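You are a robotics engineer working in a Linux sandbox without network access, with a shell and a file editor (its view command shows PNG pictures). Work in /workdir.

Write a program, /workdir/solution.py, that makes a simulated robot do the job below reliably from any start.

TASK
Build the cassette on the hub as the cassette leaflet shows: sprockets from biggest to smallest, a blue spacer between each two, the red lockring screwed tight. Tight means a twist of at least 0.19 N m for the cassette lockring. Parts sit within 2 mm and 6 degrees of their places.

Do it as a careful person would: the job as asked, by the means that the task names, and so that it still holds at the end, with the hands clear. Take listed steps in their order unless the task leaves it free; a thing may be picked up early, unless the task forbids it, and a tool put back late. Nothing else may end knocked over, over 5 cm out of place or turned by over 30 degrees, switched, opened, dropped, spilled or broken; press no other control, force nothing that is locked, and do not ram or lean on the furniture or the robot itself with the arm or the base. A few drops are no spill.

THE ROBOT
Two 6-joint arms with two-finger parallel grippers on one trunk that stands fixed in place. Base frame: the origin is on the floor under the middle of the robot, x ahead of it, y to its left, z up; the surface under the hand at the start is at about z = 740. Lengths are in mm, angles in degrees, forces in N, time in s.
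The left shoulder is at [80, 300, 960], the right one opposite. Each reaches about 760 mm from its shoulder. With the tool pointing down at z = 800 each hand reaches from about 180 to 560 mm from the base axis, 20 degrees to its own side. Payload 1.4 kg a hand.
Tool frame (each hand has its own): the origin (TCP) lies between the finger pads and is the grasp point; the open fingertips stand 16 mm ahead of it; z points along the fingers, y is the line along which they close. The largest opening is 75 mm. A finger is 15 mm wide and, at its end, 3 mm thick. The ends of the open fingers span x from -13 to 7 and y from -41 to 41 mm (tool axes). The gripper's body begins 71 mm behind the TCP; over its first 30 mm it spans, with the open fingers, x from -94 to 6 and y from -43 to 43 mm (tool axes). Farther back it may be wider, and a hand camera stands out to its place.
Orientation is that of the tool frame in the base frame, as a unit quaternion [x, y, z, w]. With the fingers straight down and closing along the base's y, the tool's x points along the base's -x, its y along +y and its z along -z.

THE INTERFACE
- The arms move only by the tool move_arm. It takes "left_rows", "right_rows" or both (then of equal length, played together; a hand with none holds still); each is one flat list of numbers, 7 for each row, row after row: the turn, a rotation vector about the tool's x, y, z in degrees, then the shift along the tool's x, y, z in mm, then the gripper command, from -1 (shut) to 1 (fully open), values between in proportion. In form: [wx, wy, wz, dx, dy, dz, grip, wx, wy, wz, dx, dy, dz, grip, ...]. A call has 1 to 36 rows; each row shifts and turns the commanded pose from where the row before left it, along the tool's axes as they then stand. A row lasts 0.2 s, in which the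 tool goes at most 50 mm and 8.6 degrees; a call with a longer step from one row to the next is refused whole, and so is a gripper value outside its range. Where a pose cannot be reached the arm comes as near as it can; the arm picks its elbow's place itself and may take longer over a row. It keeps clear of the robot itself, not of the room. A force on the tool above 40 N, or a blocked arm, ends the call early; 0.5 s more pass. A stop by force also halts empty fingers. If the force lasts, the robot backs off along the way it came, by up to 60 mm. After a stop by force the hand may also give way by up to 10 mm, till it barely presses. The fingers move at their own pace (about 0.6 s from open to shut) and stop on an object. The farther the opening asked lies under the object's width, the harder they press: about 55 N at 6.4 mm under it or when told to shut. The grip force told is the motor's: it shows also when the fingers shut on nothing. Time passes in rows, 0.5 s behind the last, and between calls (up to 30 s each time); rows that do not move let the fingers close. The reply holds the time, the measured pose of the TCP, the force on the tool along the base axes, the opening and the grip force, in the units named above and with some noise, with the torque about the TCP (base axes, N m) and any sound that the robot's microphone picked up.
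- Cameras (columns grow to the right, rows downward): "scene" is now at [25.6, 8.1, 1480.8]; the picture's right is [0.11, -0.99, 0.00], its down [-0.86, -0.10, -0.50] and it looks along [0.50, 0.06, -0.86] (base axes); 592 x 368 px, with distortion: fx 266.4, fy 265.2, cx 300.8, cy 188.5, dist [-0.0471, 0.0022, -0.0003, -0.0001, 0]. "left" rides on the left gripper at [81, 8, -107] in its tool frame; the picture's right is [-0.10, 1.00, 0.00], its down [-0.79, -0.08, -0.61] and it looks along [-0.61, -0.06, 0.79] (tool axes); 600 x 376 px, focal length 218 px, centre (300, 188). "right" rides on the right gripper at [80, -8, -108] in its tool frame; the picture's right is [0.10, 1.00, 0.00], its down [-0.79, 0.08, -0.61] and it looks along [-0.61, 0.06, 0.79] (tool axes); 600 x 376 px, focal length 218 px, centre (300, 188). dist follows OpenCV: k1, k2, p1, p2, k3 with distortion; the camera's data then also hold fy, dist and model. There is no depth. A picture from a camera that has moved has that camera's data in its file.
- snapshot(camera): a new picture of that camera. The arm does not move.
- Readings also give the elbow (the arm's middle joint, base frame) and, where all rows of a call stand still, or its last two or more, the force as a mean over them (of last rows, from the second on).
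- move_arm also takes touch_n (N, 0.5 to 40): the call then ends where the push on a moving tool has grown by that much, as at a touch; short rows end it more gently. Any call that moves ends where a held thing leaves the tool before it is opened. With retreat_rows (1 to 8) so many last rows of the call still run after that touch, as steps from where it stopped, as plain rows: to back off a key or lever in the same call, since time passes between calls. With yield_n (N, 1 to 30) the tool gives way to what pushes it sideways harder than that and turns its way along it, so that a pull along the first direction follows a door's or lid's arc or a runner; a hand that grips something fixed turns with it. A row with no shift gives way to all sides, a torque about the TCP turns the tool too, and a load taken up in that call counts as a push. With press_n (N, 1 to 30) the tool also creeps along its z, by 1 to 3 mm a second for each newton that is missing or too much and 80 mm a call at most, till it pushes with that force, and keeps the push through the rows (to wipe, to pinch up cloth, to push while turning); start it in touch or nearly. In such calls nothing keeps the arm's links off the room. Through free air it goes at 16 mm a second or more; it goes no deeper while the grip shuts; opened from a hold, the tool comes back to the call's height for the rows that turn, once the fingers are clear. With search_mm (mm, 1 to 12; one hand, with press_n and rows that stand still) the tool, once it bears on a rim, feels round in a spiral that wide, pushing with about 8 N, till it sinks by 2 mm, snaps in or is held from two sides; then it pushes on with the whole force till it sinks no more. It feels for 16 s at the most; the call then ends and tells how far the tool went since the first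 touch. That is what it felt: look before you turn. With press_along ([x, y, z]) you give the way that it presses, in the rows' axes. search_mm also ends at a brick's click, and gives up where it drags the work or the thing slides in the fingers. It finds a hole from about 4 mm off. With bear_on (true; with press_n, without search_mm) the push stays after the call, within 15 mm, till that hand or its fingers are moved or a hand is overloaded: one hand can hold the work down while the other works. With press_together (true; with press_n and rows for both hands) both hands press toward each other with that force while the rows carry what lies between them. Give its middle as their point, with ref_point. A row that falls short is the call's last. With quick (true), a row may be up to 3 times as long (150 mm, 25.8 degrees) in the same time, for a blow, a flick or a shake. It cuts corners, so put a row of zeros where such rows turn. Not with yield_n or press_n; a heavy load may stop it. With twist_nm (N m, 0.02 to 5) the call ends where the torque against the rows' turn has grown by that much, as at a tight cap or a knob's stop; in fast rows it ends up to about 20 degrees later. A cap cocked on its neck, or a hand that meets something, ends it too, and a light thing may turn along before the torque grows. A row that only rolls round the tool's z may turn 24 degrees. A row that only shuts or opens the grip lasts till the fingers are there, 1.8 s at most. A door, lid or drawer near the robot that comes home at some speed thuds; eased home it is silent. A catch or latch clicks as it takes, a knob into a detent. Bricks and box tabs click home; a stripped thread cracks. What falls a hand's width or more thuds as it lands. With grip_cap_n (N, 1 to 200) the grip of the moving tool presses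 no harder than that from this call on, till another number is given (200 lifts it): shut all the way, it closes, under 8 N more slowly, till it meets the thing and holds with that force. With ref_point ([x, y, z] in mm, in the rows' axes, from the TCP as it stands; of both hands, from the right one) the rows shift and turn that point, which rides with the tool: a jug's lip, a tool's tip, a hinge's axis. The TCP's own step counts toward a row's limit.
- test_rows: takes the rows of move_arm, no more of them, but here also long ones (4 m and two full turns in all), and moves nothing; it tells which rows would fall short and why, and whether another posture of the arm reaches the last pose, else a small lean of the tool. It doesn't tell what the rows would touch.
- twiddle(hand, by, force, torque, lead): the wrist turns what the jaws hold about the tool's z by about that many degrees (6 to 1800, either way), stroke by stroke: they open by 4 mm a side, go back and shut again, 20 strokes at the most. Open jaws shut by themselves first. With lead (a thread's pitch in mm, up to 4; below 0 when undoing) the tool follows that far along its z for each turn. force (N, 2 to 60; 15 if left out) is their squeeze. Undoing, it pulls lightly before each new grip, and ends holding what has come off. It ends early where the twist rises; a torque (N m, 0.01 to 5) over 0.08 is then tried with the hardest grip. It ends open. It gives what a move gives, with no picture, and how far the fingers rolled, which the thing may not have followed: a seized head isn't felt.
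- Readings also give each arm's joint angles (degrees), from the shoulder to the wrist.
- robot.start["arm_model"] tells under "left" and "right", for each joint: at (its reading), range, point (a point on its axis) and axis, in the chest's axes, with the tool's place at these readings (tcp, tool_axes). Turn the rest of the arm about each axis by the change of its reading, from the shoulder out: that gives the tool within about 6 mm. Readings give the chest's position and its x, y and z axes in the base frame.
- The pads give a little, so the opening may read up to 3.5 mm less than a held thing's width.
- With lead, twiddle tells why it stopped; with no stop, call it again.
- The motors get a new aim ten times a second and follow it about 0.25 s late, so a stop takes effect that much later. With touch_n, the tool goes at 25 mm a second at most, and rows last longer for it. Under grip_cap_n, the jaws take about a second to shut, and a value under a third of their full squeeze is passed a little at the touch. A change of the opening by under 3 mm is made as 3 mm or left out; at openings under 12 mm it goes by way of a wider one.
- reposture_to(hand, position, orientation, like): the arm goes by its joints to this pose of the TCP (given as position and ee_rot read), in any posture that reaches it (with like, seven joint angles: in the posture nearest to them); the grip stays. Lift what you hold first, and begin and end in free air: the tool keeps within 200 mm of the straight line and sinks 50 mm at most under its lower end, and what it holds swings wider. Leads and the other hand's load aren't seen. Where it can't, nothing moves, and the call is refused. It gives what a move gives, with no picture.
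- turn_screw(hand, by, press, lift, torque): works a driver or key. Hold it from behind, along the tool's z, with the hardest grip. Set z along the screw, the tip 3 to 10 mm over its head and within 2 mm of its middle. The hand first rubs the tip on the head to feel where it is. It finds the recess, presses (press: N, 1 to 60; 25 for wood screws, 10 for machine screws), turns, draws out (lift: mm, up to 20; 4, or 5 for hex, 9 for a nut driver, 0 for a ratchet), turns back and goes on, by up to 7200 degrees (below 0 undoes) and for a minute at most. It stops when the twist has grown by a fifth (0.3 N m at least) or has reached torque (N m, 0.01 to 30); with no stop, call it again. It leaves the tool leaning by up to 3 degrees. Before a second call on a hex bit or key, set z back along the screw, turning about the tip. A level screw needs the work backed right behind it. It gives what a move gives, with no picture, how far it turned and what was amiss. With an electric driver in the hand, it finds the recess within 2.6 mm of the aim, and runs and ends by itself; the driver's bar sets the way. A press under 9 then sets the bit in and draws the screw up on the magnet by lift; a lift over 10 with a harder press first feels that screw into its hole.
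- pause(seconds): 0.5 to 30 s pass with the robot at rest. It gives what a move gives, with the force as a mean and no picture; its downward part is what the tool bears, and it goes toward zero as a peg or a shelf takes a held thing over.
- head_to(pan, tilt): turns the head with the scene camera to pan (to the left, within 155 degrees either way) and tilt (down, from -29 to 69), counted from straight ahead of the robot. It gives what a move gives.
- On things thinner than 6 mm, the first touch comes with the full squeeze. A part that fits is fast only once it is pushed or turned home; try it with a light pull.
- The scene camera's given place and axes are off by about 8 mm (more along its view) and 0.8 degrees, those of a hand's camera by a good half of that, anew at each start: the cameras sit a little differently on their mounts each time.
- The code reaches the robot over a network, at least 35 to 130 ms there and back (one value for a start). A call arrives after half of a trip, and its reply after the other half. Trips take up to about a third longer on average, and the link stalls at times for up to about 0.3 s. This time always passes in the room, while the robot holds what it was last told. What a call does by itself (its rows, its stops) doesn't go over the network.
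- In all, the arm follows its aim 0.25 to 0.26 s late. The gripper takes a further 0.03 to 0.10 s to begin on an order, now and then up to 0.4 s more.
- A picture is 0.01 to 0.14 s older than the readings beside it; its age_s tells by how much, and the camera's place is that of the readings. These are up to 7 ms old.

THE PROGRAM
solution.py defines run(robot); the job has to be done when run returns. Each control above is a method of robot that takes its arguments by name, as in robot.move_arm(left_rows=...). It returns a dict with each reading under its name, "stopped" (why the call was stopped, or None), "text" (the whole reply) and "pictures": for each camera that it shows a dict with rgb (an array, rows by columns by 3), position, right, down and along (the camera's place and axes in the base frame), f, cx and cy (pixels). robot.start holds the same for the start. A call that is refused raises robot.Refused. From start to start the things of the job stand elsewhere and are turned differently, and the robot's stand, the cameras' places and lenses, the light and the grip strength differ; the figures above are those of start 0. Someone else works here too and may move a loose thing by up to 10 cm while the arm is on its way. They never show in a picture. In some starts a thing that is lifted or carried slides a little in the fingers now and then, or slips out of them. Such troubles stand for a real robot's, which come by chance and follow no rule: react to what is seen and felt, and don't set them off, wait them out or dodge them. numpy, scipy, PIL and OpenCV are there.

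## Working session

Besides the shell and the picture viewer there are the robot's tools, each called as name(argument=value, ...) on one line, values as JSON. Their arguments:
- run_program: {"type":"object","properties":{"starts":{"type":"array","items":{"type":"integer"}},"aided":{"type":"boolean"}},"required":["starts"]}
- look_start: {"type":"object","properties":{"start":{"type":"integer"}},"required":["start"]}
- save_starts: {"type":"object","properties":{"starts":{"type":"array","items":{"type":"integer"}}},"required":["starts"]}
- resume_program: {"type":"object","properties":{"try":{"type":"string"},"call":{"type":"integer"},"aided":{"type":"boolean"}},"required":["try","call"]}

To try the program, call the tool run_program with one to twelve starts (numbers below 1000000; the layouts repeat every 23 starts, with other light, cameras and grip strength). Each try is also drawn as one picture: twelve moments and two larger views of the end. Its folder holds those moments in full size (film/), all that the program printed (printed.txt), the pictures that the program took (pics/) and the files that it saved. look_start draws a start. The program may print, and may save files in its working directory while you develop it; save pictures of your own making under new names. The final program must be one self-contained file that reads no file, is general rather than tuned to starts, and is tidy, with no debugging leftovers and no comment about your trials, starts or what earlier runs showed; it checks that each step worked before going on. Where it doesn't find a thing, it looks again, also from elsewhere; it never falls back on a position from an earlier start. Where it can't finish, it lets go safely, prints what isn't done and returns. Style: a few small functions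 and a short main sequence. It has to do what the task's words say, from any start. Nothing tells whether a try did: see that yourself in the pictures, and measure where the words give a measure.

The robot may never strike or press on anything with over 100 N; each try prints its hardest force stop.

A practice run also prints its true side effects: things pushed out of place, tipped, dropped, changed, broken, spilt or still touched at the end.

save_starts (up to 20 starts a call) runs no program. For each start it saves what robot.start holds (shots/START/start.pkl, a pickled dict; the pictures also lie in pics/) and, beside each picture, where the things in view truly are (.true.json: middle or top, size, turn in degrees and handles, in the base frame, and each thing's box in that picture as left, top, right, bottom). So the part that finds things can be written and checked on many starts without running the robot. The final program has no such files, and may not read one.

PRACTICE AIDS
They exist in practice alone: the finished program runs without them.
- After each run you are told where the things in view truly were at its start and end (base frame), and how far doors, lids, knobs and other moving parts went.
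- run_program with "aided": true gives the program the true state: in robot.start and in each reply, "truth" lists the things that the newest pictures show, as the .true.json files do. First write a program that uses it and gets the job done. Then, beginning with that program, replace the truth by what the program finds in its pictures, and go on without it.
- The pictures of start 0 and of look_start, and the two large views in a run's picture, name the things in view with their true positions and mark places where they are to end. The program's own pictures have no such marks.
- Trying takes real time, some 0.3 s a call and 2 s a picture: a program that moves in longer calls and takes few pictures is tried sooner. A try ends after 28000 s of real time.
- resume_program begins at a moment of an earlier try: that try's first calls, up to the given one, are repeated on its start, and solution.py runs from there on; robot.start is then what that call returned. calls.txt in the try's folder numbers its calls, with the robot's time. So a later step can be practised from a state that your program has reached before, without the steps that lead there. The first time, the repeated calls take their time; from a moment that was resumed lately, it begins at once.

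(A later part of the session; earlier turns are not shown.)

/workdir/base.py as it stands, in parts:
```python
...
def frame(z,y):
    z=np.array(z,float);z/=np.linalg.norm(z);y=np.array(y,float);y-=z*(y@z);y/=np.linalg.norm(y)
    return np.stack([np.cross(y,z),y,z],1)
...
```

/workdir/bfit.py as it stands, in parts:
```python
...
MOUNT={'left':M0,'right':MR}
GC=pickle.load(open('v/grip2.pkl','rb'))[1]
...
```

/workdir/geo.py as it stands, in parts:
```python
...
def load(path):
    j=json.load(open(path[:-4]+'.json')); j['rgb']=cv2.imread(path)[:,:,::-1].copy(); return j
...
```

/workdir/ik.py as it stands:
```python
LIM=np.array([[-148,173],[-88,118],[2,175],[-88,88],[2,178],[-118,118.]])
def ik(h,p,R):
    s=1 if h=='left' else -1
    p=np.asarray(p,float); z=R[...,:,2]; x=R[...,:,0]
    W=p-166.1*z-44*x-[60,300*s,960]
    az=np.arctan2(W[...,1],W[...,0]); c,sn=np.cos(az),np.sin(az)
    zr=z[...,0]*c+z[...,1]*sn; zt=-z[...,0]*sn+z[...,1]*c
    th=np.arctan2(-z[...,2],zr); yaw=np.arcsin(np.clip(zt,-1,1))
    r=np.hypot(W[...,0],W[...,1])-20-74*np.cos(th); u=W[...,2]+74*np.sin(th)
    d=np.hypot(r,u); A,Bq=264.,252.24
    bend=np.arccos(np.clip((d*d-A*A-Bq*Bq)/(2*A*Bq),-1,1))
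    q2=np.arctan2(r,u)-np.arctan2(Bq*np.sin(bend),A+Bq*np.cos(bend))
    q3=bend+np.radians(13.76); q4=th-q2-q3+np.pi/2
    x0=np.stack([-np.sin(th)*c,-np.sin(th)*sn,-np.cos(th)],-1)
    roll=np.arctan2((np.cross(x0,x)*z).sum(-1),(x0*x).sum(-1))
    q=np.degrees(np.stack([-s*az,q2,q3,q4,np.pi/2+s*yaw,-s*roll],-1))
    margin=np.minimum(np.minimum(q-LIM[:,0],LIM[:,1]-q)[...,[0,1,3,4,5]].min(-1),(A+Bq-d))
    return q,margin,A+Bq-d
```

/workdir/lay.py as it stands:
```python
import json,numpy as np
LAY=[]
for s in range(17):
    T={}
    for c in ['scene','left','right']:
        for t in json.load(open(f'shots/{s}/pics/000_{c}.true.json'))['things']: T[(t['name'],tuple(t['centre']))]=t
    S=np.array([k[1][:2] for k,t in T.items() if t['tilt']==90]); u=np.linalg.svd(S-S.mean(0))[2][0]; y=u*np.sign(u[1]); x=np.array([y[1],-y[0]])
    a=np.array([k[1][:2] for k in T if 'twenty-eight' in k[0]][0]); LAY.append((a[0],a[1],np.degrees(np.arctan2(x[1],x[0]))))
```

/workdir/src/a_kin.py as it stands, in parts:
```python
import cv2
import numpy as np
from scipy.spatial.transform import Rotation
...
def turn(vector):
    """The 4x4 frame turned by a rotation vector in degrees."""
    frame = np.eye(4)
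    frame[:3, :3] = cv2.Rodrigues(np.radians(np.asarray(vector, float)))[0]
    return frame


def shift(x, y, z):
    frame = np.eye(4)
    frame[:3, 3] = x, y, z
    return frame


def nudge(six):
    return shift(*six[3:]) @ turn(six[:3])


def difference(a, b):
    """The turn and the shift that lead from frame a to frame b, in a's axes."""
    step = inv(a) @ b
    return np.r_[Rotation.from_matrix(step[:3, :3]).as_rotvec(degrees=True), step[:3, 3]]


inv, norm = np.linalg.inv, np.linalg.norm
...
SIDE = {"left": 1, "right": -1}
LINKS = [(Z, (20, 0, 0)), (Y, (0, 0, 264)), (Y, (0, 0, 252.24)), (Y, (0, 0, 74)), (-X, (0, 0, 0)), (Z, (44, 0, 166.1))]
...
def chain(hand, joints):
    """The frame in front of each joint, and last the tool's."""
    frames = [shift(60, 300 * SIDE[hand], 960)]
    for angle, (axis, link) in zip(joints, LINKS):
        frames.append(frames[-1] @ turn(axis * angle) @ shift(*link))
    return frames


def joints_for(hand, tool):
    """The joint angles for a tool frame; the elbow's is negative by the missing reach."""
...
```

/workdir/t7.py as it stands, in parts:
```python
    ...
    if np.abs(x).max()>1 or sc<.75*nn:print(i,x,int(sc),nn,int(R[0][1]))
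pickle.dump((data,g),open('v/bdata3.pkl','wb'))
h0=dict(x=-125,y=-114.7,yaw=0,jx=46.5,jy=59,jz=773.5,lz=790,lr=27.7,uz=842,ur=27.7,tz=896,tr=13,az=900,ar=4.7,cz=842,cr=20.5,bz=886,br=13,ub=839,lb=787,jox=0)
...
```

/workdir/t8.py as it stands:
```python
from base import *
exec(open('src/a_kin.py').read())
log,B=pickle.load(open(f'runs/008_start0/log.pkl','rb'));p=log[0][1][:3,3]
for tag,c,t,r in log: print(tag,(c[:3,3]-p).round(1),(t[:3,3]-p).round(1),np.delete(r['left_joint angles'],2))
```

```bash
cd /workdir && python3 t8.py | tr -s ' '
```

```text
go [0. 0. 0.] [ 2.5 -0.1 5.4] [ 11.9 18.7 117.1 24.5 95.6 15.8]
zero [0. 0. 0.] [ 2.4 -0.6 5.5] [ 11.9 18.7 117.1 24.5 95.6 15.8]
zero [0. 0. 0.] [ 2.4 -0.6 5.5] [ 11.9 18.7 117.1 24.5 95.6 15.8]
zero [0. 0. 0.] [ 2.4 -0.6 5.5] [ 11.9 18.7 117.1 24.5 95.6 15.8]
zero [0. 0. 0.] [ 2.4 -0.6 5.5] [ 11.9 18.7 117.1 24.5 95.6 15.8]
zero [0. 0. 0.] [ 2.4 -0.6 5.5] [ 11.9 18.7 117.1 24.5 95.6 15.8]
zero [0. 0. 0.] [ 2.4 -0.6 5.5] [ 11.9 18.7 117.1 24.5 95.6 15.8]
zero [0. 0. 0.] [ 2.4 -0.6 5.5] [ 11.9 18.7 117.1 24.5 95.6 15.8]
zero [0. 0. 0.] [ 2.4 -0.6 5.5] [ 11.9 18.7 117.1 24.5 95.6 15.8]
zero5 [0. 0. 0.] [ 2.4 -0.6 5.5] [ 11.9 18.7 117.1 24.5 95.6 15.8]
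zero5 [0. 0. 0.] [ 2.4 -0.6 5.5] [ 11.9 18.7 117.1 24.5 95.6 15.8]
zero5 [0. 0. 0.] [ 2.4 -0.6 5.5] [ 11.9 18.7 117.1 24.5 95.6 15.8]
zero5 [0. 0. 0.] [ 2.4 -0.6 5.5] [ 11.9 18.7 117.1 24.5 95.6 15.8]
tiny [0. 0. 0.] [ 2.4 -0.6 5.5] [ 11.9 18.7 117.1 24.5 95.6 15.8]
tiny [0. 0. 0.] [ 2.4 -0.6 5.5] [ 11.9 18.7 117.1 24.5 95.6 15.8]
tiny [0. 0. 0.] [ 2.4 -0.6 5.5] [ 11.9 18.7 117.1 24.5 95.6 15.8]
tiny [0. 0. 0.] [ 2.4 -0.6 5.5] [ 11.9 18.7 117.1 24.5 95.6 15.8]
tiny [0. 0. 0.] [ 2.4 -0.6 5.5] [ 11.9 18.7 117.1 24.5 95.6 15.8]
tiny [0. 0. 0.] [ 2.4 -0.6 5.5] [ 11.9 18.7 117.1 24.5 95.6 15.8]
tiny [0. 0. 0.] [ 2.4 -0.6 5.5] [ 11.9 18.7 117.1 24.5 95.6 15.8]
tiny [0. 0. 0.] [ 2.4 -0.6 5.5] [ 11.9 18.7 117.1 24.5 95.6 15.8]
x [0.5 0. 0. ] [ 2.4 -0.7 5.1] [ 12. 18.8 117.1 24.5 95.6 15.8]
x [1. 0. 0.] [ 2.4 -0.7 5.1] [ 12. 18.7 117.1 24.5 95.6 15.8]
x [1.5 0. 0. ] [ 2. -0.3 4.1] [ 11.9 18.9 117.1 24.5 95.6 15.8]
x [2. 0. 0.] [ 1.7 -0.1 3.5] [ 11.9 19. 117.1 24.5 95.6 15.8]
x [2.5 0. 0. ] [ 1.7 -0.1 3.5] [ 11.9 19. 117.1 24.5 95.6 15.8]
x [3. 0. 0.] [ 1.6 -0.2 2.1] [ 11.9 19.2 117.1 24.4 95.6 15.8]
x [3.5 0. 0. ] [ 1.6 -0. 2.1] [ 11.9 19.2 117.1 24.4 95.6 15.8]
x [4. 0. 0.] [1.6 0.3 1.8] [ 11.8 19.3 117.1 24.4 95.6 15.8]
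x [4.5 0. 0. ] [1.6 0.3 1.1] [ 11.8 19.5 117. 24.4 95.6 15.8]
x [5. 0. 0.] [1.6 0.3 1.1] [ 11.8 19.5 117. 24.4 95.6 15.8]
x [5.5 0. 0. ] [1.6 0.3 1.1] [ 11.8 19.5 117. 24.4 95.6 15.8]
x [6. 0. 0.] [2.7 0.1 1.3] [ 11.8 19.7 116.8 24.4 95.6 15.7]
x [6.5 0. 0. ] [4.2 0.6 1.2] [ 11.7 19.9 116.5 24.4 95.5 15.7]
x [7. 0. 0.] [4.2 0.7 1.2] [ 11.7 19.9 116.5 24.4 95.6 15.7]
x [7.5 0. 0. ] [5.4 0.4 1.1] [ 11.7 20.1 116.2 24.4 95.5 15.7]
x [8. 0. 0.] [6.4 0.6 0.7] [ 11.6 20.3 116.1 24.4 95.5 15.7]
x [8.5 0. 0. ] [ 7.1 -0. 1.2] [ 11.7 20.3 115.9 24.4 95.5 15.7]
x [9. 0. 0.] [ 7.1 -0. 0.6] [ 11.7 20.4 115.9 24.4 95.6 15.7]
x [9.5 0. 0. ] [ 8.5 -0. 0.8] [ 11.7 20.6 115.7 24.3 95.5 15.7]
x [10. 0. 0.] [ 8.5 -0. 0.8] [ 11.7 20.6 115.7 24.3 95.5 15.7]
xslow [7. 0. 0.] [ 8.4 -0.5 1. ] [ 11.7 20.6 115.6 24.4 95.6 15.7]
xslow [4. 0. 0.] [ 7.9 -1.1 0.8] [ 11.8 20.5 115.7 24.4 95.6 15.7]
xslow [1. 0. 0.] [ 2.7 -0.8 -2.4] [ 12. 20.5 116.5 24.4 95.6 15.8]
xslow [-2. 0. 0.] [-1.6 0.5 -2.8] [ 11.9 19.9 117.4 24.4 95.6 15.8]
y [-2. 0.5 0. ] [-1.6 0.5 -2.8] [ 11.9 19.9 117.4 24.4 95.6 15.8]
y [-2. 1. 0.] [-1.6 0.5 -2.8] [ 11.9 19.9 117.4 24.4 95.6 15.8]
y [-2. 1.5 0. ] [-1.5 1. -2.8] [ 11.8 19.9 117.4 24.4 95.6 15.8]
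y [-2. 2. 0.] [-1.5 1.4 -2.9] [ 11.8 19.9 117.4 24.4 95.6 15.7]
y [-2. 2.5 0. ] [-1.3 1.6 -2.7] [ 11.7 19.9 117.4 24.4 95.5 15.7]
y [-2. 3. 0.] [-1.3 1.6 -2.7] [ 11.7 19.9 117.4 24.4 95.5 15.7]
y [-2. 3.5 0. ] [-1.3 1.8 -2.7] [ 11.6 19.9 117.4 24.4 95.5 15.7]
y [-2. 4. 0.] [-1.9 2.9 -2.1] [ 11.5 19.6 117.5 24.4 95.5 15.7]
y [-2. 4.5 0. ] [-1.9 2.9 -2.1] [ 11.5 19.7 117.5 24.4 95.5 15.7]
y [-2. 5. 0.] [-1.4 3.9 -2. ] [ 11.4 19.7 117.5 24.4 95.5 15.6]
y [-2. 5.5 0. ] [-1.4 3.9 -2. ] [ 11.4 19.7 117.5 24.4 95.5 15.6]
y [-2. 6. 0.] [-1.9 4.7 -2.2] [ 11.2 19.6 117.7 24.3 95.5 15.6]
y [-2. 6.5 0. ] [-1.9 4.7 -2.2] [ 11.2 19.6 117.7 24.3 95.5 15.6]
y [-2. 7. 0.] [-1.9 4.7 -2.2] [ 11.2 19.6 117.7 24.3 95.5 15.6]
y [-2. 7.5 0. ] [-2.3 5.7 -2.7] [ 11.1 19.5 117.9 24.2 95.5 15.5]
y [-2. 8. 0.] [-2.3 5.7 -2.7] [ 11.1 19.5 117.9 24.2 95.5 15.5]
y [-2. 8.5 0. ] [-2.2 7.1 -2.5] [ 10.9 19.5 117.9 24.2 95.5 15.3]
y [-2. 9. 0.] [-2.2 7.6 -2.6] [ 10.8 19.5 117.9 24.2 95.5 15.2]
y [-2. 9.5 0. ] [-2. 8.3 -2.7] [ 10.7 19.5 117.9 24.2 95.5 15.1]
y [-2. 10. 0.] [-2.1 8.2 -2. ] [ 10.7 19.3 117.9 24.2 95.5 15.1]
yslow [-2. 7. 0.] [-2.2 8.1 -2.1] [ 10.8 19.4 118. 24.2 95.5 15.1]
yslow [-2. 4. 0.] [-2.5 6.4 -1.9] [ 11.1 19.3 117.9 24.2 95.5 15.2]
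yslow [-2. 1. 0.] [-2.8 4.2 -2.1] [ 11.4 19.4 118. 24.2 95.6 15.3]
yslow [-2. -2. 0.] [-3. 2.2 -2.2] [ 11.7 19.4 118. 24.2 95.6 15.5]
z [-2. -2. -0.5] [-3. 2.2 -2.2] [ 11.7 19.4 118. 24.2 95.6 15.5]
z [-2. -2. -1.] [-3.1 1.8 -2.3] [ 11.8 19.4 118. 24.1 95.6 15.5]
z [-2. -2. -1.5] [-3.1 1.8 -2.2] [ 11.8 19.4 118. 24.1 95.6 15.5]
z [-2. -2. -2.] [-2.7 1.8 -2.2] [ 11.7 19.4 118. 24. 95.6 15.5]
z [-2. -2. -2.5] [-2.1 2. -2.5] [ 11.7 19.4 118. 23.9 95.6 15.5]
z [-2. -2. -3.] [-2.2 1.9 -2.4] [ 11.7 19.4 118. 23.9 95.6 15.5]
z [-2. -2. -3.5] [-2.2 1.9 -2.4] [ 11.7 19.4 118. 23.9 95.6 15.5]
z [-2. -2. -4.] [-1.5 1.5 -2.3] [ 11.7 19.4 118. 23.7 95.6 15.5]
z [-2. -2. -4.5] [-1.5 1.5 -2.3] [ 11.7 19.4 118. 23.7 95.6 15.5]
z [-2. -2. -5.] [-0.4 1.5 -2.3] [ 11.8 19.4 118. 23.4 95.6 15.6]
z [-2. -2. -5.5] [-0. 0.6 -2.2] [ 11.8 19.4 118. 23.3 95.6 15.7]
z [-2. -2. -6.] [ 0.1 0.6 -2.2] [ 11.8 19.4 118. 23.3 95.6 15.7]
z [-2. -2. -6.5] [ 0.1 0.6 -2.2] [ 11.8 19.4 118. 23.3 95.6 15.7]
z [-2. -2. -7.] [ 0.6 0.6 -2.1] [ 11.8 19.5 118. 23.1 95.6 15.6]
z [-2. -2. -7.5] [ 0.6 0.6 -2.1] [ 11.8 19.5 118. 23.1 95.6 15.7]
z [-2. -2. -8.] [ 1.5 0.4 -2.5] [ 11.8 19.5 118. 22.9 95.6 15.7]
z [-2. -2. -8.5] [ 1.5 0.4 -2.5] [ 11.8 19.5 118. 22.9 95.6 15.7]
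z [-2. -2. -9.] [ 1.8 0.6 -4. ] [ 11.8 19.8 118.1 22.6 95.6 15.6]
z [-2. -2. -9.5] [ 2.1 0.5 -4. ] [ 11.8 19.8 118.1 22.4 95.6 15.6]
z [ -2. -2. -10.] [ 2.2 0.5 -4.9] [ 11.8 19.9 118.1 22.2 95.6 15.6]
zslow [-2. -2. -7.] [ 2.2 0.7 -4.6] [ 11.8 19.9 118.1 22.2 95.6 15.6]
zslow [-2. -2. -4.] [ 1.7 0.5 -4.4] [ 11.8 19.9 118.1 22.5 95.6 15.6]
zslow [-2. -2. -1.] [-0.7 1. -4.9] [ 11.8 19.8 118.1 23.1 95.6 15.7]
zslow [-2. -2. 2.] [-2. 1.5 -4.3] [ 11.8 19.8 118. 23.6 95.6 15.6]
touch [-2. -2. -2.] [-2. 1.4 -4.6] [ 11.8 19.9 118. 23.5 95.6 15.6]
touch [-2. -2. -6.] [-0.2 1. -4.6] [ 11.8 19.9 118. 23.1 95.6 15.7]
touch [ -2. -2. -10.] [ 2.4 0.4 -4.6] [ 11.8 19.9 118.1 22.3 95.6 15.7]
touch [ -2. -2. -14.] [ 2.4 0.4 -9. ] [ 11.8 20.5 118.4 21.4 95.6 15.7]
yield [ -2. -2. -10.] [ 2.4 0.5 -8.6] [ 11.8 20.5 118.4 21.4 95.6 15.7]
yield [-2. -2. -6.] [-0. 0.8 -8.9] [ 11.8 20.4 118.4 22.1 95.6 15.7]
yield [-2. -2. -2.] [-2.4 1.4 -8.6] [ 11.8 20.4 118.3 22.8 95.6 15.7]
yield [-2. -2. 2.] [-3.4 1.4 -6.3] [ 11.8 20.1 118. 23.7 95.6 15.7]
```

```bash
cd /workdir
cat > src/b_vision.py <<'E'


# ---------------------------------------------------------------- edge models
# An edge model has a row for each point: its place, the edge's direction (the thing lies to the left,
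# seen from above), the thing's half thickness there, and the thing's tone.

ANY, GREEN, BLUE, RED, LIGHT = range(5)
CONTRAST = np.float32([(0, 0, 0), (-.6, -.6, -.5), (-.7, -.3, .9), (1, -.6, -.4), (.6, .6, .6)])


def edges(points, directions, tone=ANY, half=0.):
    directions = np.broadcast_to(directions, points.shape)
    return np.c_[points, directions / norm(directions, axis=1)[:, None], np.tile([half, tone], (len(points), 1))]


def polyline(corners, spacing, tone=ANY, half=0.):
    corners, lines = np.array(corners, float), []
    for a, b in zip(corners, corners[1:]):
        count = max(1, round(norm(b - a) / spacing))
        lines.append(edges(a + np.outer((np.arange(count) + .5) / count, b - a), b - a, tone, half))
    return np.vstack(lines)


def rectangle(x, y, z, half_x, half_y, spacing, tone=ANY, half=0.):
    signs = (1, 1), (-1, 1), (-1, -1), (1, -1), (1, 1)
    return polyline([(x + a * half_x, y + b * half_y, z) for a, b in signs], spacing, tone, half)


def polar(radius, degrees):
    angle = np.radians(degrees)
    return np.stack([radius * np.cos(angle), radius * np.sin(angle), 0 * angle], -1)


def circle(centre, radius, count, tone=ANY, half=0.):
    angle = np.arange(count) * 360 / count
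    return edges(centre + polar(radius, angle), polar(1, angle + 90), tone, half)


def hole(model):
    return model * [1, 1, 1, -1, -1, -1, 1, 1]


def ring_model(outer, inner, half, tone):
    return np.vstack([circle(0, outer, 48, tone, half), hole(circle(0, inner, 40, tone, half))])


def sprocket_model(teeth):
    pitch = 6.35 / np.sin(np.pi / teeth)
    flank, tooth = (a.ravel() for a in np.meshgrid([-.75, -.4, 0, .4, .75], np.arange(teeth)))
    outline = [polar(pitch - 4 + 7.2 * abs(t) ** 2.3, (tooth + .5 + t / 2) * 360 / teeth) for t in (flank, flank + .01)]
    tabs = np.arange(9) * 40.
    model = [edges(outline[0], outline[1] - outline[0], half=.9)]
    for radius, angle, way in (15.9, 0, -90), (16.8, 8, 0), (17.95, 20, -90), (16.8, 32, 180):
        model.append(edges(polar(radius, tabs + angle), polar(1, tabs + angle + way), half=.9))
    if teeth > 17:
        size = min(5.5, .67 * teeth - 9.5)
        model += [hole(circle(centre, size, 8, half=.9)) for centre in polar(pitch / 2 + 9.85, tabs)]
    return np.vstack(model)


def finger_model(hand):
    front = [(6, 37.3, 16), (6, 39.7, 16), (6, 44.4, -10.2), (7.5, 60.4, -52.3)]
    back = [(-6, 37.3, 16), (-12.55, 37.3, 10.3), (-39.4, 38.8, -20.15)]
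    lines = [np.multiply(line, (1, side, 1)) for line in (front, back) for side in (1, -1)]
    lines += [[(7.5, -60.4, -52.3), (7.5, -60.4, -60.7), (-20, -60.4, -60.7)], [(7.5, 9, -62.44), (7.5, 28, -62.44)]]
    return np.vstack([polyline(np.multiply(line, (1, SIDE[hand], 1)), 2.5) for line in lines])


def place(frame, points):
    return points @ frame[:3, :3].T + frame[:3, 3]


# ---------------------------------------------------------------- fitting models to a picture

def tones(rgb):
    """How green, blue, red and light each pixel is."""
    r, g, b = np.moveaxis(rgb, -1, 0)
    total = r + g + b + 30
    shares = (g - np.maximum(r, .9 * b)) / total * 25 - .4, (b - np.maximum(r, g)) / total * 12 - .9, (r - np.maximum(g, b)) / total * 8 - 1.2
    return [share.clip(0, 1) for share in shares] + [np.log(total)]


def slope(image):
    return (cv2.Sobel(image, -1, 1, 0) + 1j * cv2.Sobel(image, -1, 0, 1)) / 8


class View:
    """A hand camera's picture. Pixels are complex numbers: column + 1j * row."""

    def __init__(self, picture):
        self.rgb = cv2.GaussianBlur(np.float32(picture["rgb"]), (0, 0), .6)
        self.focal, self.centre = picture["f"], complex(picture["cx"] - .5, picture["cy"] - .5)
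        self.clear = np.zeros(self.rgb.shape[:2], np.float32)
        self.clear[4:-4, 4:-4] = 2000
        colour = slope(self.rgb)
        fields = [(colour ** 2).sum(-1) / ((abs(colour) ** 2).sum(-1) + 40) / 3] + [slope(t) for t in tones(self.rgb)]
        self.fields = {blur: np.stack([cv2.GaussianBlur(np.dstack([f.real, f.imag]), (0, 0), blur) @ [1, 1j] for f in fields])
                       * 2.5 * np.hypot(blur, 1) for blur in (6, 3, 1.5, .7)}

    def pixel(self, points):
        return self.centre + self.focal * (points[..., 0] + 1j * points[..., 1]) / np.maximum(points[..., 2], 5)

    def index(self, pixels):
        rows, columns = self.clear.shape
        return (pixels.imag + .5).astype(int).clip(0, rows - 1), (pixels.real + .5).astype(int).clip(0, columns - 1)

    def cover(self, points):
        """Note that a convex body with these corners (camera frame) hides what lies behind its middle."""
        if points[:, 2].min() > 5:
            pixels, mask = self.pixel(points), np.zeros(self.clear.shape, np.uint8)
            cv2.fillConvexPoly(mask, cv2.convexHull(np.int32(np.c_[pixels.real, pixels.imag] + .5)), 1)
            mask = cv2.dilate(mask, np.ones((5, 5))) > 0
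            self.clear[mask] = np.minimum(self.clear[mask], points[:, 2].mean())

    def project(self, model, frame):
        """The visible edge points: pixels, inward normals, their motion for a nudge of the frame, tones."""
        points, eye = model[:, :3].copy(), inv(frame)[:3, 3]
        outward = np.cross(model[:, 3:6], Z)
        points[:, 2] += model[:, 6] * np.sign(((points - eye) * outward).sum(1) * (eye[2] - points[:, 2]))
        seen = place(frame, points)
        pixels = self.pixel(seen)
        along = self.pixel(place(frame, points + .01 * model[:, 3:6])) - pixels
        normals = -1j * np.exp(1j * np.angle(along)) * np.where(eye[2] < points[:, 2], -1, 1)
        motion = np.stack([self.pixel(place(frame @ nudge(step), points)) - pixels for step in np.eye(6) * .01]) * 100
        visible = (seen[:, 2] > 20) & (seen[:, 2] < self.clear[self.index(pixels)])
        return pixels[visible], normals[visible], motion[:, visible], model[visible, 7].astype(int)

    def nearest_edges(self, pixels, normals, tone, reach):
        """How far along each normal the best edge lies, and its strength from 0 to 1."""
        steps = np.arange(-reach - 1, reach + 1.01, .5)
        probes = pixels[:, None] + normals[:, None] * steps
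        profile = cv2.remap(self.rgb, np.float32(probes.real), np.float32(probes.imag), cv2.INTER_CUBIC, borderMode=cv2.BORDER_REPLICATE)
        rise = profile[:, 2:] - profile[:, :-2]
        rise = np.where(tone[:, None] == ANY, norm(rise, axis=-1), (rise * CONTRAST[tone, None]).sum(-1))
        before, at, after, steps = rise[:, :-2], rise[:, 1:-1], rise[:, 2:], steps[2:-2]
        peaks = np.where((at >= before) & (at >= after), at, 0)
        best = np.arange(len(pixels)), (peaks * np.exp(-.5 * (steps / reach) ** 2)).argmax(1)
        offset = steps[best[1]] + (.25 * (before - after) / np.minimum(before - 2 * at + after, -1e-6))[best].clip(-.5, .5)
        agreement = self.agreement(pixels + offset * normals, normals, tone, .7)
        return offset, (peaks[best] / 15).clip(0, 1) * (agreement * 5).clip(0, 1)

    def agreement(self, pixels, normals, tone, blur):
        return (self.fields[blur][(tone, *self.index(pixels))] * np.where(tone == ANY, normals ** 2, normals).conj()).real

    def guesses(self, model, frame, spread):
        """Promising nudges of the frame, from a random search that goes from blurred to sharp edges."""
        pixels, normals, motion, tone = self.project(model, frame)
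        random, stiffness = np.random.default_rng(0), inv(spread)
        metric = (motion @ motion.conj().T).real / max(1, len(pixels))

        def score(nudges, blur):
            fit = self.agreement(pixels + nudges @ motion, normals, tone, blur).clip(-1, 1).sum(-1) / max(1, len(pixels))
            return fit - .004 * (nudges @ stiffness * nudges).sum(-1)

        blurs = [blur for blur in self.fields if blur < 1 + .5 * np.sqrt(np.trace(metric @ spread))]
        pool = random.multivariate_normal(np.zeros(6), 2 * spread, 1500 * len(blurs))
        pool = pool[np.argsort(-score(pool, blurs[0]))[:24]]
        for blur in np.repeat(blurs, 4):
            steps = random.multivariate_normal(np.zeros(6), inv(4 * stiffness + 5 * metric / blur ** 2), (len(pool), 25))
            steps[:, 0] = 0
            pool += steps[np.arange(len(pool)), score(pool[:, None] + steps, blur).argmax(1)]
        return [np.zeros(6), *pool[np.argsort(-score(pool, blurs[-1]))[:6]]]

    def refine(self, model, frame, spread, guess):
        stiffness = inv(spread)
        for reach in 4, 3, 2, 2, 1.5:
            pixels, normals, motion, tone = self.project(model, frame @ nudge(guess))
            if len(pixels) < 8:
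                return Fit(-np.inf, 0, guess, np.zeros((6, 6)))
            offset, strength = self.nearest_edges(pixels, normals, tone, reach)
            across, step = (motion * normals.conj()).real, np.zeros(6)
            for _ in range(4):
                weight = strength / (1 + ((offset - step @ across) / (.4 * reach)) ** 2) ** 2
                pull = across * weight * 10 / (1 + weight.sum() / 60)
                step = np.linalg.solve(pull @ across.T + stiffness, pull @ offset - stiffness @ guess)
            guess = guess + step
        share = weight.sum() / (len(pixels) + 10)
        return Fit(share - .003 * guess @ stiffness @ guess, share, guess, pull @ across.T)

    def fit(self, model, frame, spread):
        """Fit a model that is expected at frame (in the camera's frame), give or take the covariance spread."""
        fits = [self.refine(model, frame, spread, guess) for guess in self.guesses(model, frame, spread)]
        return max(fits, key=lambda fit: fit.merit)
E
python3 - <<'E'
s=open('/workdir/src/a_kin.py').read()
s=s.replace("import cv2\n","from collections import namedtuple\n\nimport cv2\n")
open('/workdir/src/a_kin.py','w').write(s)
s=open('/workdir/src/b_vision.py').read()
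s=s.replace('def tones(rgb):','Fit = namedtuple("Fit", "merit share nudge information")\n\n\ndef tones(rgb):')
open('/workdir/src/b_vision.py','w').write(s)
E
cat > src/c_scene.py <<'E'


# ---------------------------------------------------------------- the kit
# Places are given in the board's frame: x away from the robot, y to the left, z as in the base frame.

BOARD_TOP = 752.05
SLOTS = {28: 0, 25: 248, 23: -459, 21: -218, 19: 126, 17: -336}
PEGS = {15: 174.1, 14: 266.1, 13: 84.6}
SPACER_PEGS = [(x, -244.5 - 75 * k) for x in (-76, -151) for k in range(4)]
MAT = (-76.5, -114.6, BOARD_TOP, 106.4, 421.55)
LABELS = [(-29.3, y - .4) for y in SLOTS.values()] + [(-164, y) for y in PEGS.values()]
BOARD = np.vstack([rectangle(*MAT, 16, GREEN)]
                  + [hole(rectangle(x, y, BOARD_TOP + .3, 9.25, 17.3, 6.5, GREEN)) for x, y in LABELS]
                  + [polyline([(-10.8, y - 30, BOARD_TOP), (-10.8, y + 30, BOARD_TOP)], 12, GREEN) for y in SLOTS.values()])
HUB_PLACE = shift(-125.7, -114.75, 0)


def scene_pixels(picture, points):
    axes = np.array([picture["right"], picture["down"], picture["along"]])
    seen = (points - picture["position"]) @ axes.T
    flat = (seen[..., :2] / np.maximum(seen[..., 2:], 1)).clip(-2, 2)
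    k1, k2 = picture.get("dist", (0, 0))[:2]
    square = (flat ** 2).sum(-1, keepdims=True)
    focal = picture["f"], picture.get("fy", picture["f"])
    return np.float32(flat * (1 + k1 * square + k2 * square ** 2) * focal + (picture["cx"] - .5, picture["cy"] - .5))


def find_board(picture):
    """The board's frame in the base frame, from the green mat in a scene picture, and how well it matches."""
    green = tones(cv2.GaussianBlur(np.float32(picture["rgb"]), (0, 0), .7))[0]
    grid = np.stack(np.meshgrid(np.arange(100, 850, 4.), np.arange(-800, 800, 4.), BOARD_TOP, indexing="ij"), -1)[:, :, 0]
    template = np.pad(np.pad(np.full((47, 205), .1, np.float32), 3, constant_values=1), 3, constant_values=-1)
    found = []
    for yaw in np.arange(-30, 30.1, .5):
        points = place(turn(Z * yaw), grid)
        match = cv2.matchTemplate(cv2.remap(green, scene_pixels(picture, points), None, cv2.INTER_LINEAR), template, cv2.TM_CCORR)
        x, y, _ = points[tuple(np.add(np.unravel_index(match.argmax(), match.shape), np.array(template.shape) // 2))]
        found.append((shift(x, y, 0) @ turn(Z * yaw) @ shift(-MAT[0], -MAT[1], 0), match.max() / template.clip(0).sum()))
    return max(found, key=lambda entry: entry[1])
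E
cat > dev.py <<'E'
import glob,pickle,time,sys
exec(''.join(open(f).read() for f in sorted(glob.glob('src/[a-y]_*.py'))))
np.set_printoptions(precision=2,suppress=True,linewidth=200)
exec(open('lay.py').read())
def show(v,items,s=2,box=None,gamma=.7):
    im=cv2.resize((255*(v.rgb[:,:,::-1].clip(0,255)/255.)**gamma).astype(np.uint8),None,fx=s,fy=s,interpolation=cv2.INTER_CUBIC)
    for k,(m,f) in enumerate(items):
        for u in (v.project(m,f)[0]+.5+.5j)*s-.5-.5j: cv2.circle(im,(int(round(u.real*8)),int(round(u.imag*8))),8,[(0,255,255),(255,0,255),(0,255,0),(0,0,255)][k%4],-1,cv2.LINE_AA,3)
    if box: im=im[box[1]*s:box[3]*s,box[0]*s:box[2]*s]
    return im[::-1,::-1].copy()
E
cat > t8.py <<'E'
from dev import *
for s in range(17):
    st=pickle.load(open(f'shots/{s}/start.pkl','rb'));t=time.time();B,q=find_board(st['pictures']['scene'])
    print(s,difference(shift(*LAY[s][:2],0)@turn(Z*LAY[s][2]),B)[2:5],round(q,2),round(time.time()-t,1))
print({k:v for k,v in st['pictures']['scene'].items() if k!='rgb'})
E
python3 t8.py
```

```text
0 [ -0.96  11.05 -10.99] 0.48 0.7
1 [-0.05  4.32  8.1 ] 0.45 0.8
2 [ -0.58 -14.03  13.28] 0.47 0.8
3 [-0.36 30.37 -1.49] 0.44 0.8
4 [-0.04  6.27 17.18] 0.46 0.8
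5 [-0.36 -2.25 17.11] 0.31 0.8
6 [ 0.39 -0.87 -8.02] 0.41 0.9
7 [  0.15   7.44 -18.35] 0.45 0.8
8 [-1.12 -3.65  5.48] 0.43 0.8
9 [-0.23 19.67  0.36] 0.42 0.8
10 [ 0.56 -6.93 22.69] 0.36 0.8
11 [  0.11 -13.08  10.75] 0.44 0.8
12 [-0.82 -1.72 -3.73] 0.43 0.9
13 [ 0.17 -6.11  2.7 ] 0.5 0.8
14 [ 0.28 -3.03 -0.79] 0.47 0.8
15 [ 0.92 18.08  0.21] 0.41 0.7
16 [ 0.15 -2.95  6.04] 0.45 0.8
{'position': array([  36.5,    6.8, 1492.8]), 'right': array([ 0.08, -1.  ,  0.  ]), 'down': array([-0.77, -0.06, -0.63]), 'along': array([ 0.63,  0.05, -0.78]), 'f': 324.5, 'cx': 300.8, 'cy': 188.5, 'fy': 323.0, 'dist': array([-0.05,  0.  , -0.  , -0.  ,  0.  ]), 'model': 'radial', 'age_s': 0.077}
```

```bash
cd /workdir && python3 - <<'E'
s=open('src/b_vision.py').read()
a=s.index('    def cover(');b=s.index('    def project(')
s=s[:a]+s[b:]
s=s.replace('''        self.clear = np.zeros(self.rgb.shape[:2], np.float32)
        self.clear[4:-4, 4:-4] = 2000
''','''        self.inside = np.pad(np.ones(np.subtract(self.rgb.shape[:2], 8), bool), 4)
''').replace('self.clear.shape','self.inside.shape').replace('(seen[:, 2] < self.clear[self.index(pixels)])','self.inside[self.index(pixels)]')
open('src/b_vision.py','w').write(s)
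s=open('src/c_scene.py').read()
s=s.replace('''HUB_PLACE = shift(-125.7, -114.75, 0)
''','''HUB_PLACE = shift(-125.7, -114.75, 0)
SEAT, SPLINE_TOP, THREAD_TOP = 848, 886.5, 895.9
HUB_OUTLINE = [(771, 47), (787, 12), (790, 27), (840, 12), (842.5, 27), (SEAT, 20.5), (SPLINE_TOP, 16.8), (THREAD_TOP, 12.1), (900, 4.4)]
HUB = np.vstack([rectangle(0, 0, 761.6, 47.8, 59.9, 6, half=9.5), circle(Z * 788.7, 27.2, 40, half=1.5),
                 circle(Z * 841.2, 27.2, 48, half=1.4), circle(Z * 891.2, 12.1, 48, half=4.7),
                 hole(circle(Z * 897.8, 4.4, 16, LIGHT, -1.9))])


def in_hub(points, outline, margin):
    """Which points (hub frame) lie in a body of revolution, given as (top, radius) from the bottom up."""
    tops, radii = np.transpose(outline + [(np.inf, -99)])
    return norm(points[..., :2], axis=-1) < radii[np.searchsorted(tops, points[..., 2] - max(margin, 0))] + margin


def in_hand(points, opening, margin):
    """Which points (tool frame) lie in the fingers, the gripper's body or its camera."""
    x, y, z = points[..., 0], abs(points[..., 1]), points[..., 2]
    heights = -62, -52, -10, 10, 16
    fingers = ((abs(z + 23) < 39 + margin) & (x < 6.5 + margin) & (x > np.interp(z, heights, (-80, -70, -31, -13, -6)) - margin)
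               & (y > opening / 2 - margin) & (y < opening / 2 + np.interp(z, heights, (23, 23, 7, 3.5, 2.4)) + margin))
    boxes = ((-43, 0, -81), (51, 50, 20)), ((-44, 0, -150), (38, 38, 50)), ((55, 0, -118), (55, 32, 27))
    return fingers | np.any([(abs(points - middle) < np.add(half, margin)).all(-1) for middle, half in boxes], 0)
''')
open('src/c_scene.py','w').write(s)
E
cat > src/d_track.py <<'E'


# ---------------------------------------------------------------- keeping track of things

class Belief:
    """A Kalman filter over named blocks of numbers."""

    def __init__(self):
        self.mean, self.covariance, self.blocks = np.zeros(0), np.zeros((0, 0)), {}

    def __getitem__(self, name):
        return self.mean[self.blocks[name]]

    def forget(self, name, sigma, keep=0.):
        """Let a block go back toward zero, give or take sigma."""
        if name not in self.blocks:
            self.blocks[name] = len(self.mean) + np.arange(len(sigma))
            self.mean, self.covariance = np.pad(self.mean, (0, len(sigma))), np.pad(self.covariance, (0, len(sigma)))
        scale = np.ones(len(self.mean))
        scale[self.blocks[name]] = keep
        self.mean *= scale
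        self.covariance *= np.outer(scale, scale)
        self.loosen(name, np.multiply(sigma, np.sqrt(1 - keep ** 2)))

    def loosen(self, name, sigma):
        self.covariance[self.blocks[name], self.blocks[name]] += np.square(sigma)

    def match(self, view, model, frame_of, enough):
        """Fit a model expected at frame_of() and learn from it if enough of its edges are there."""
        frame, slopes = frame_of(), np.zeros((6, len(self.mean)))
        for i in range(len(self.mean)):
            self.mean[i] += .001
            slopes[:, i] = difference(frame, frame_of()) / .001
            self.mean[i] -= .001
        spread = slopes @ self.covariance @ slopes.T + np.diag([1e-5] * 3 + [.01] * 3)
        fit = view.fit(model, frame, spread)
        if fit.share >= enough:
            gain = self.covariance @ slopes.T @ inv(spread)
            self.mean += gain @ fit.nudge
            self.covariance -= gain @ (spread - inv(inv(spread) + fit.information)) @ gain.T
            self.covariance = (self.covariance + self.covariance.T) / 2
        return fit


PLAY = np.array([.2, .08, .1, .15, .2, .2])


def loads(hand, joints):
    """What the error of each joint's reading may depend on: nothing, gravity, its direction, the angle."""
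    frames = chain(hand, joints)
    weights = [(frames[k][:3, 3], mass, k) for k, mass in ((2, 1), (3, .8), (4, .4))]
    weights.append((place(frames[6], np.array([-30, 0, -100])), .8, 6))
    torque = np.array([sum(mass * np.cross(Z, centre - frames[i][:3, 3]) @ frames[i][:3, :3] @ axis for centre, mass, k in weights if k > i)
                       for i, (axis, _) in enumerate(LINKS)]) / (800, 800, 500, 150, 60, 30)
    return np.array([np.ones(6), torque, np.tanh(15 * torque), joints / 90])
E
cat > t9.py <<'E'
from dev import *
from bfit import MOUNT,GC,dT,camT
data,_=pickle.load(open('v/bdata3.pkl','rb'))
for o in range(0,126,21):
    D=data[o:o+21];h=D[0]['h'];s=D[0]['s'];st=pickle.load(open(f'shots/{s}/start.pkl','rb'));B0=find_board(st['pictures']['scene'])[0]
    b=Belief();b.forget('mount',[.5,.5,.5,4,4,12]);t=time.time()
    pic=dict(D[0]['j'],rgb=np.mean([st['pictures'][h]['rgb']]+[d['j']['rgb'] for d in (D[0],D[7])],0))
    f=b.match(View(pic),finger_model(h),lambda:inv(MOUNT[h]@nudge(b['mount'])),.3);M=MOUNT[h]@nudge(b['mount'])
    print(s,h,b['mount'],difference(inv(M),inv(D[0]['M'])),round(f.share,2),round(time.time()-t,1))
    b=Belief();b.forget('base',[.5,.5,1,15,15,3]);b.forget('joints',np.repeat([1.5,.5,.15,.4],6));b.forget('tip',[.4,.4,.4,1.5,1.5,2]);out=[]
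    for d in D:
        q=joints_for(h,d['Tt']);L=loads(h,q);b.forget('play',PLAY);S=chain(h,[])[0]
        tool=lambda:inv(B0)@S@nudge(b['base'])@inv(S)@chain(h,q+(b['joints'].reshape(4,6)*L).sum(0)+b['play'])[-1]@nudge(b['tip'])
        T0=tool();eye=(T0@M)[:3,3];P=BOARD[:,None,:3]+(eye-BOARD[:,None,:3])*np.linspace(.01,.8,100)[:,None]
        vis=~(in_hand(place(inv(T0),P),75,1.5)|in_hub(place(inv(HUB_PLACE),P),HUB_OUTLINE,0)).any(1);t=time.time()
        f=b.match(View(d['j']),BOARD[vis],lambda:inv(tool()@M),.3);T1=tool()
        out.append('%.2f/%.1f/%.1f'%(f.share,norm((T1-T0)[:3,3]),norm((T1-d['T']@inv(M))[:3,3])))
    print(' '.join(out),round(time.time()-t,2))
E
python3 t9.py
```

```text
0 left [-0.05  0.25  0.38 -0.09  4.58 -5.76] [-0.16 -0.06 -0.15  0.02 -0.05  0.05] 0.71 0.2
0.53/13.2/1.8 0.52/6.2/1.1 0.42/1.3/0.3 0.53/0.9/1.5 0.44/1.6/0.9 0.53/0.9/0.6 0.48/1.2/0.6 0.48/1.8/1.1 0.44/1.8/0.1 0.39/1.5/0.4 0.51/0.9/0.7 0.52/0.5/0.3 0.47/0.7/0.6 0.49/0.2/0.6 0.45/0.9/1.8 0.41/1.0/0.4 0.38/1.0/0.5 0.33/0.8/0.3 0.51/0.9/0.4 0.48/0.8/1.1 0.49/0.4/3.3 0.14
0 right [ 0.12  0.37  0.02  4.25 -5.56 24.4 ] [-0.09  0.19  0.25 -1.23  0.32  4.32] 0.38 0.1
0.57/10.8/1.0 0.58/5.7/1.5 0.48/2.8/1.0 0.54/2.7/0.7 0.52/2.2/1.6 0.57/1.2/0.5 0.53/0.9/0.8 0.55/2.6/0.5 0.47/0.9/0.5 0.46/1.9/0.4 0.43/0.8/0.3 0.48/0.4/0.3 0.25/0.0/2.8 0.44/0.6/0.4 0.39/0.6/0.2 0.39/2.6/0.2 0.39/1.0/0.2 0.43/0.5/0.3 0.49/1.4/0.4 0.53/1.6/0.6 0.47/1.0/1.0 0.14
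4 left [ 0.17 -0.47 -0.09 -2.86 -5.94 22.94] [ 0.52 -0.34 -0.21 -1.54 -0.77  4.06] 0.44 0.2
0.52/16.6/1.4 0.52/8.6/0.3 0.40/2.8/0.8 0.53/3.6/1.0 0.42/1.8/0.5 0.51/1.3/0.7 0.46/0.8/0.6 0.47/1.9/0.3 0.38/0.5/1.2 0.36/1.3/0.4 0.43/0.8/2.0 0.43/0.6/0.8 0.35/0.6/0.1 0.46/0.6/0.2 0.42/1.0/0.3 0.41/0.9/0.2 0.40/0.9/0.4 0.35/0.6/0.3 0.47/0.3/0.2 0.43/1.3/1.1 0.47/1.2/2.0 0.12
4 right [ 0.43  0.19  0.05  1.13 -2.9   0.03] [ 0.07 -0.03 -0.03  0.08 -0.05  0.08] 0.72 0.2
0.52/15.0/0.1 0.55/8.0/0.3 0.42/1.2/0.4 0.52/0.8/0.3 0.46/1.6/0.4 0.57/1.1/0.1 0.51/1.0/0.5 0.51/2.4/0.7 0.44/1.3/0.6 0.42/1.9/0.3 0.44/1.0/0.4 0.42/0.3/0.7 0.30/1.6/0.5 0.45/0.5/0.4 0.36/0.8/0.4 0.35/1.7/0.2 0.31/0.7/0.4 0.33/0.3/0.3 0.46/1.1/0.7 0.53/0.7/0.6 0.32/0.2/0.7 0.15
6 left [ 0.5  -0.07 -0.44  0.05 -2.01 -2.9 ] [-0.17 -0.01  0.    0.25  0.05 -0.03] 0.74 0.1
0.57/15.4/1.1 0.56/5.8/0.6 0.50/0.6/0.1 0.61/1.6/0.8 0.51/1.9/0.5 0.62/1.4/0.6 0.56/0.5/0.6 0.49/0.9/0.2 0.38/0.5/0.6 0.37/1.6/0.2 0.45/1.4/0.3 0.45/1.3/0.9 0.49/0.9/0.1 0.45/0.7/0.1 0.45/0.5/0.3 0.42/0.8/0.3 0.41/1.8/0.6 0.38/0.8/0.5 0.48/0.6/0.2 0.39/1.7/0.7 0.53/0.1/3.7 0.14
6 right [ 0.02 -0.18  0.12 -2.    4.03 -3.84] [ 0.08 -0.02  0.03  0.16 -0.04 -0.05] 0.77 0.1
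0.55/11.9/0.6 0.60/3.2/0.3 0.43/1.8/0.5 0.55/0.7/0.2 0.54/1.9/0.8 0.58/1.2/0.4 0.51/1.0/0.7 0.51/2.3/0.7 0.47/1.2/0.4 0.40/1.3/0.5 0.45/0.6/0.4 0.41/0.5/0.4 0.40/1.9/0.6 0.44/0.7/0.4 0.36/1.1/0.4 0.34/1.7/0.3 0.33/1.0/0.3 0.33/0.5/0.5 0.47/1.0/0.7 0.52/0.5/0.6 0.33/0.5/1.1 0.14
```

```bash
cd /workdir && python3 - <<'E'
s=open('dev.py').read()
s=s[:s.index('def show')]+'''def show(v,items,s=2,box=None,gamma=.7):
    im=cv2.resize((255*(v.rgb[:,:,::-1].clip(0,255)/255.)**gamma).astype(np.uint8),None,fx=s,fy=s,interpolation=cv2.INTER_CUBIC)
    for k,(m,f) in enumerate(items):
        u,n,_,t=v.project(m,f)
        if len(u)==0: continue
        o,g=v.nearest_edges(u,n,t,1.5);w=g/(1+(o/.6)**2)**2
        for u,w in zip((u+.5+.5j)*s-.5-.5j,w): cv2.circle(im,(int(round(u.real*8)),int(round(u.imag*8))),8,[(0,255,255),(255,255,0),(0,255,0)][k%3] if w>.4 else (0,0,255),-1,cv2.LINE_AA,3)
    if box is not None: im=np.pad(im,((400*s,)*2,(400*s,)*2,(0,0)))[(box[1]+400)*s:(box[3]+400)*s,(box[0]+400)*s:(box[2]+400)*s]
    return im[::-1,::-1].copy()
def sheet(ims,cols,name='v/a.png'):
    ims=list(ims)+[0*ims[0]]*(-len(ims)%cols);cv2.imwrite(name,np.vstack([np.hstack(ims[i:i+cols]) for i in range(0,len(ims),cols)]))
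'''
open('dev.py','w').write(s)
s=open('t9.py').read()
s=s.replace("""    f=b.match(View(pic),finger_model(h),lambda:inv(MOUNT[h]@nudge(b['mount'])),.3);M=MOUNT[h]@nudge(b['mount'])
""","""    v=View(pic);F=[(v.fit(finger_model(h),fr,np.diag([.3]*3+[25]*3)),fr) for fr in [shift(0,0,z)@inv(MOUNT[h]) for z in range(-30,31,10)]]
    f,fr=max(F,key=lambda e:e[0].share);M=inv(fr@nudge(f.nudge))
""").replace("f=b.match(View(d['j']),BOARD[vis],lambda:inv(tool()@M),.3);T1=tool()","v=View(d['j']);f=b.match(v,BOARD[vis],lambda:inv(tool()@M),.2);T1=tool();IM.append(show(v,[(BOARD[vis],inv(T1@M))],1))").replace("for o in range","IM=[]\nfor o in range")
s+="sheet([IM[i] for i in(3,20,33,104,52,79)],2)\n"
open('t9.py','w').write(s)
E
python3 t9.py | grep -v /
```

```text
0 left [0. 0. 0. 0. 0. 0.] [-0.17 -0.05 -0.16  0.04 -0.11  0.04] 0.71 0.5
0 right [0. 0. 0. 0. 0. 0.] [ 0.23 -0.07  0.2   0.14  0.06 -0.05] 0.74 0.4
4 left [0. 0. 0. 0. 0. 0.] [-0.17 -0.09 -0.13  0.11 -0.07 -0.04] 0.71 0.4
4 right [0. 0. 0. 0. 0. 0.] [ 0.07 -0.04 -0.04  0.09 -0.06  0.05] 0.73 0.4
6 left [0. 0. 0. 0. 0. 0.] [-0.17 -0.   -0.    0.25  0.03 -0.06] 0.74 0.4
6 right [0. 0. 0. 0. 0. 0.] [ 0.08 -0.01  0.04  0.17 -0.03 -0.04] 0.77 0.5
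```

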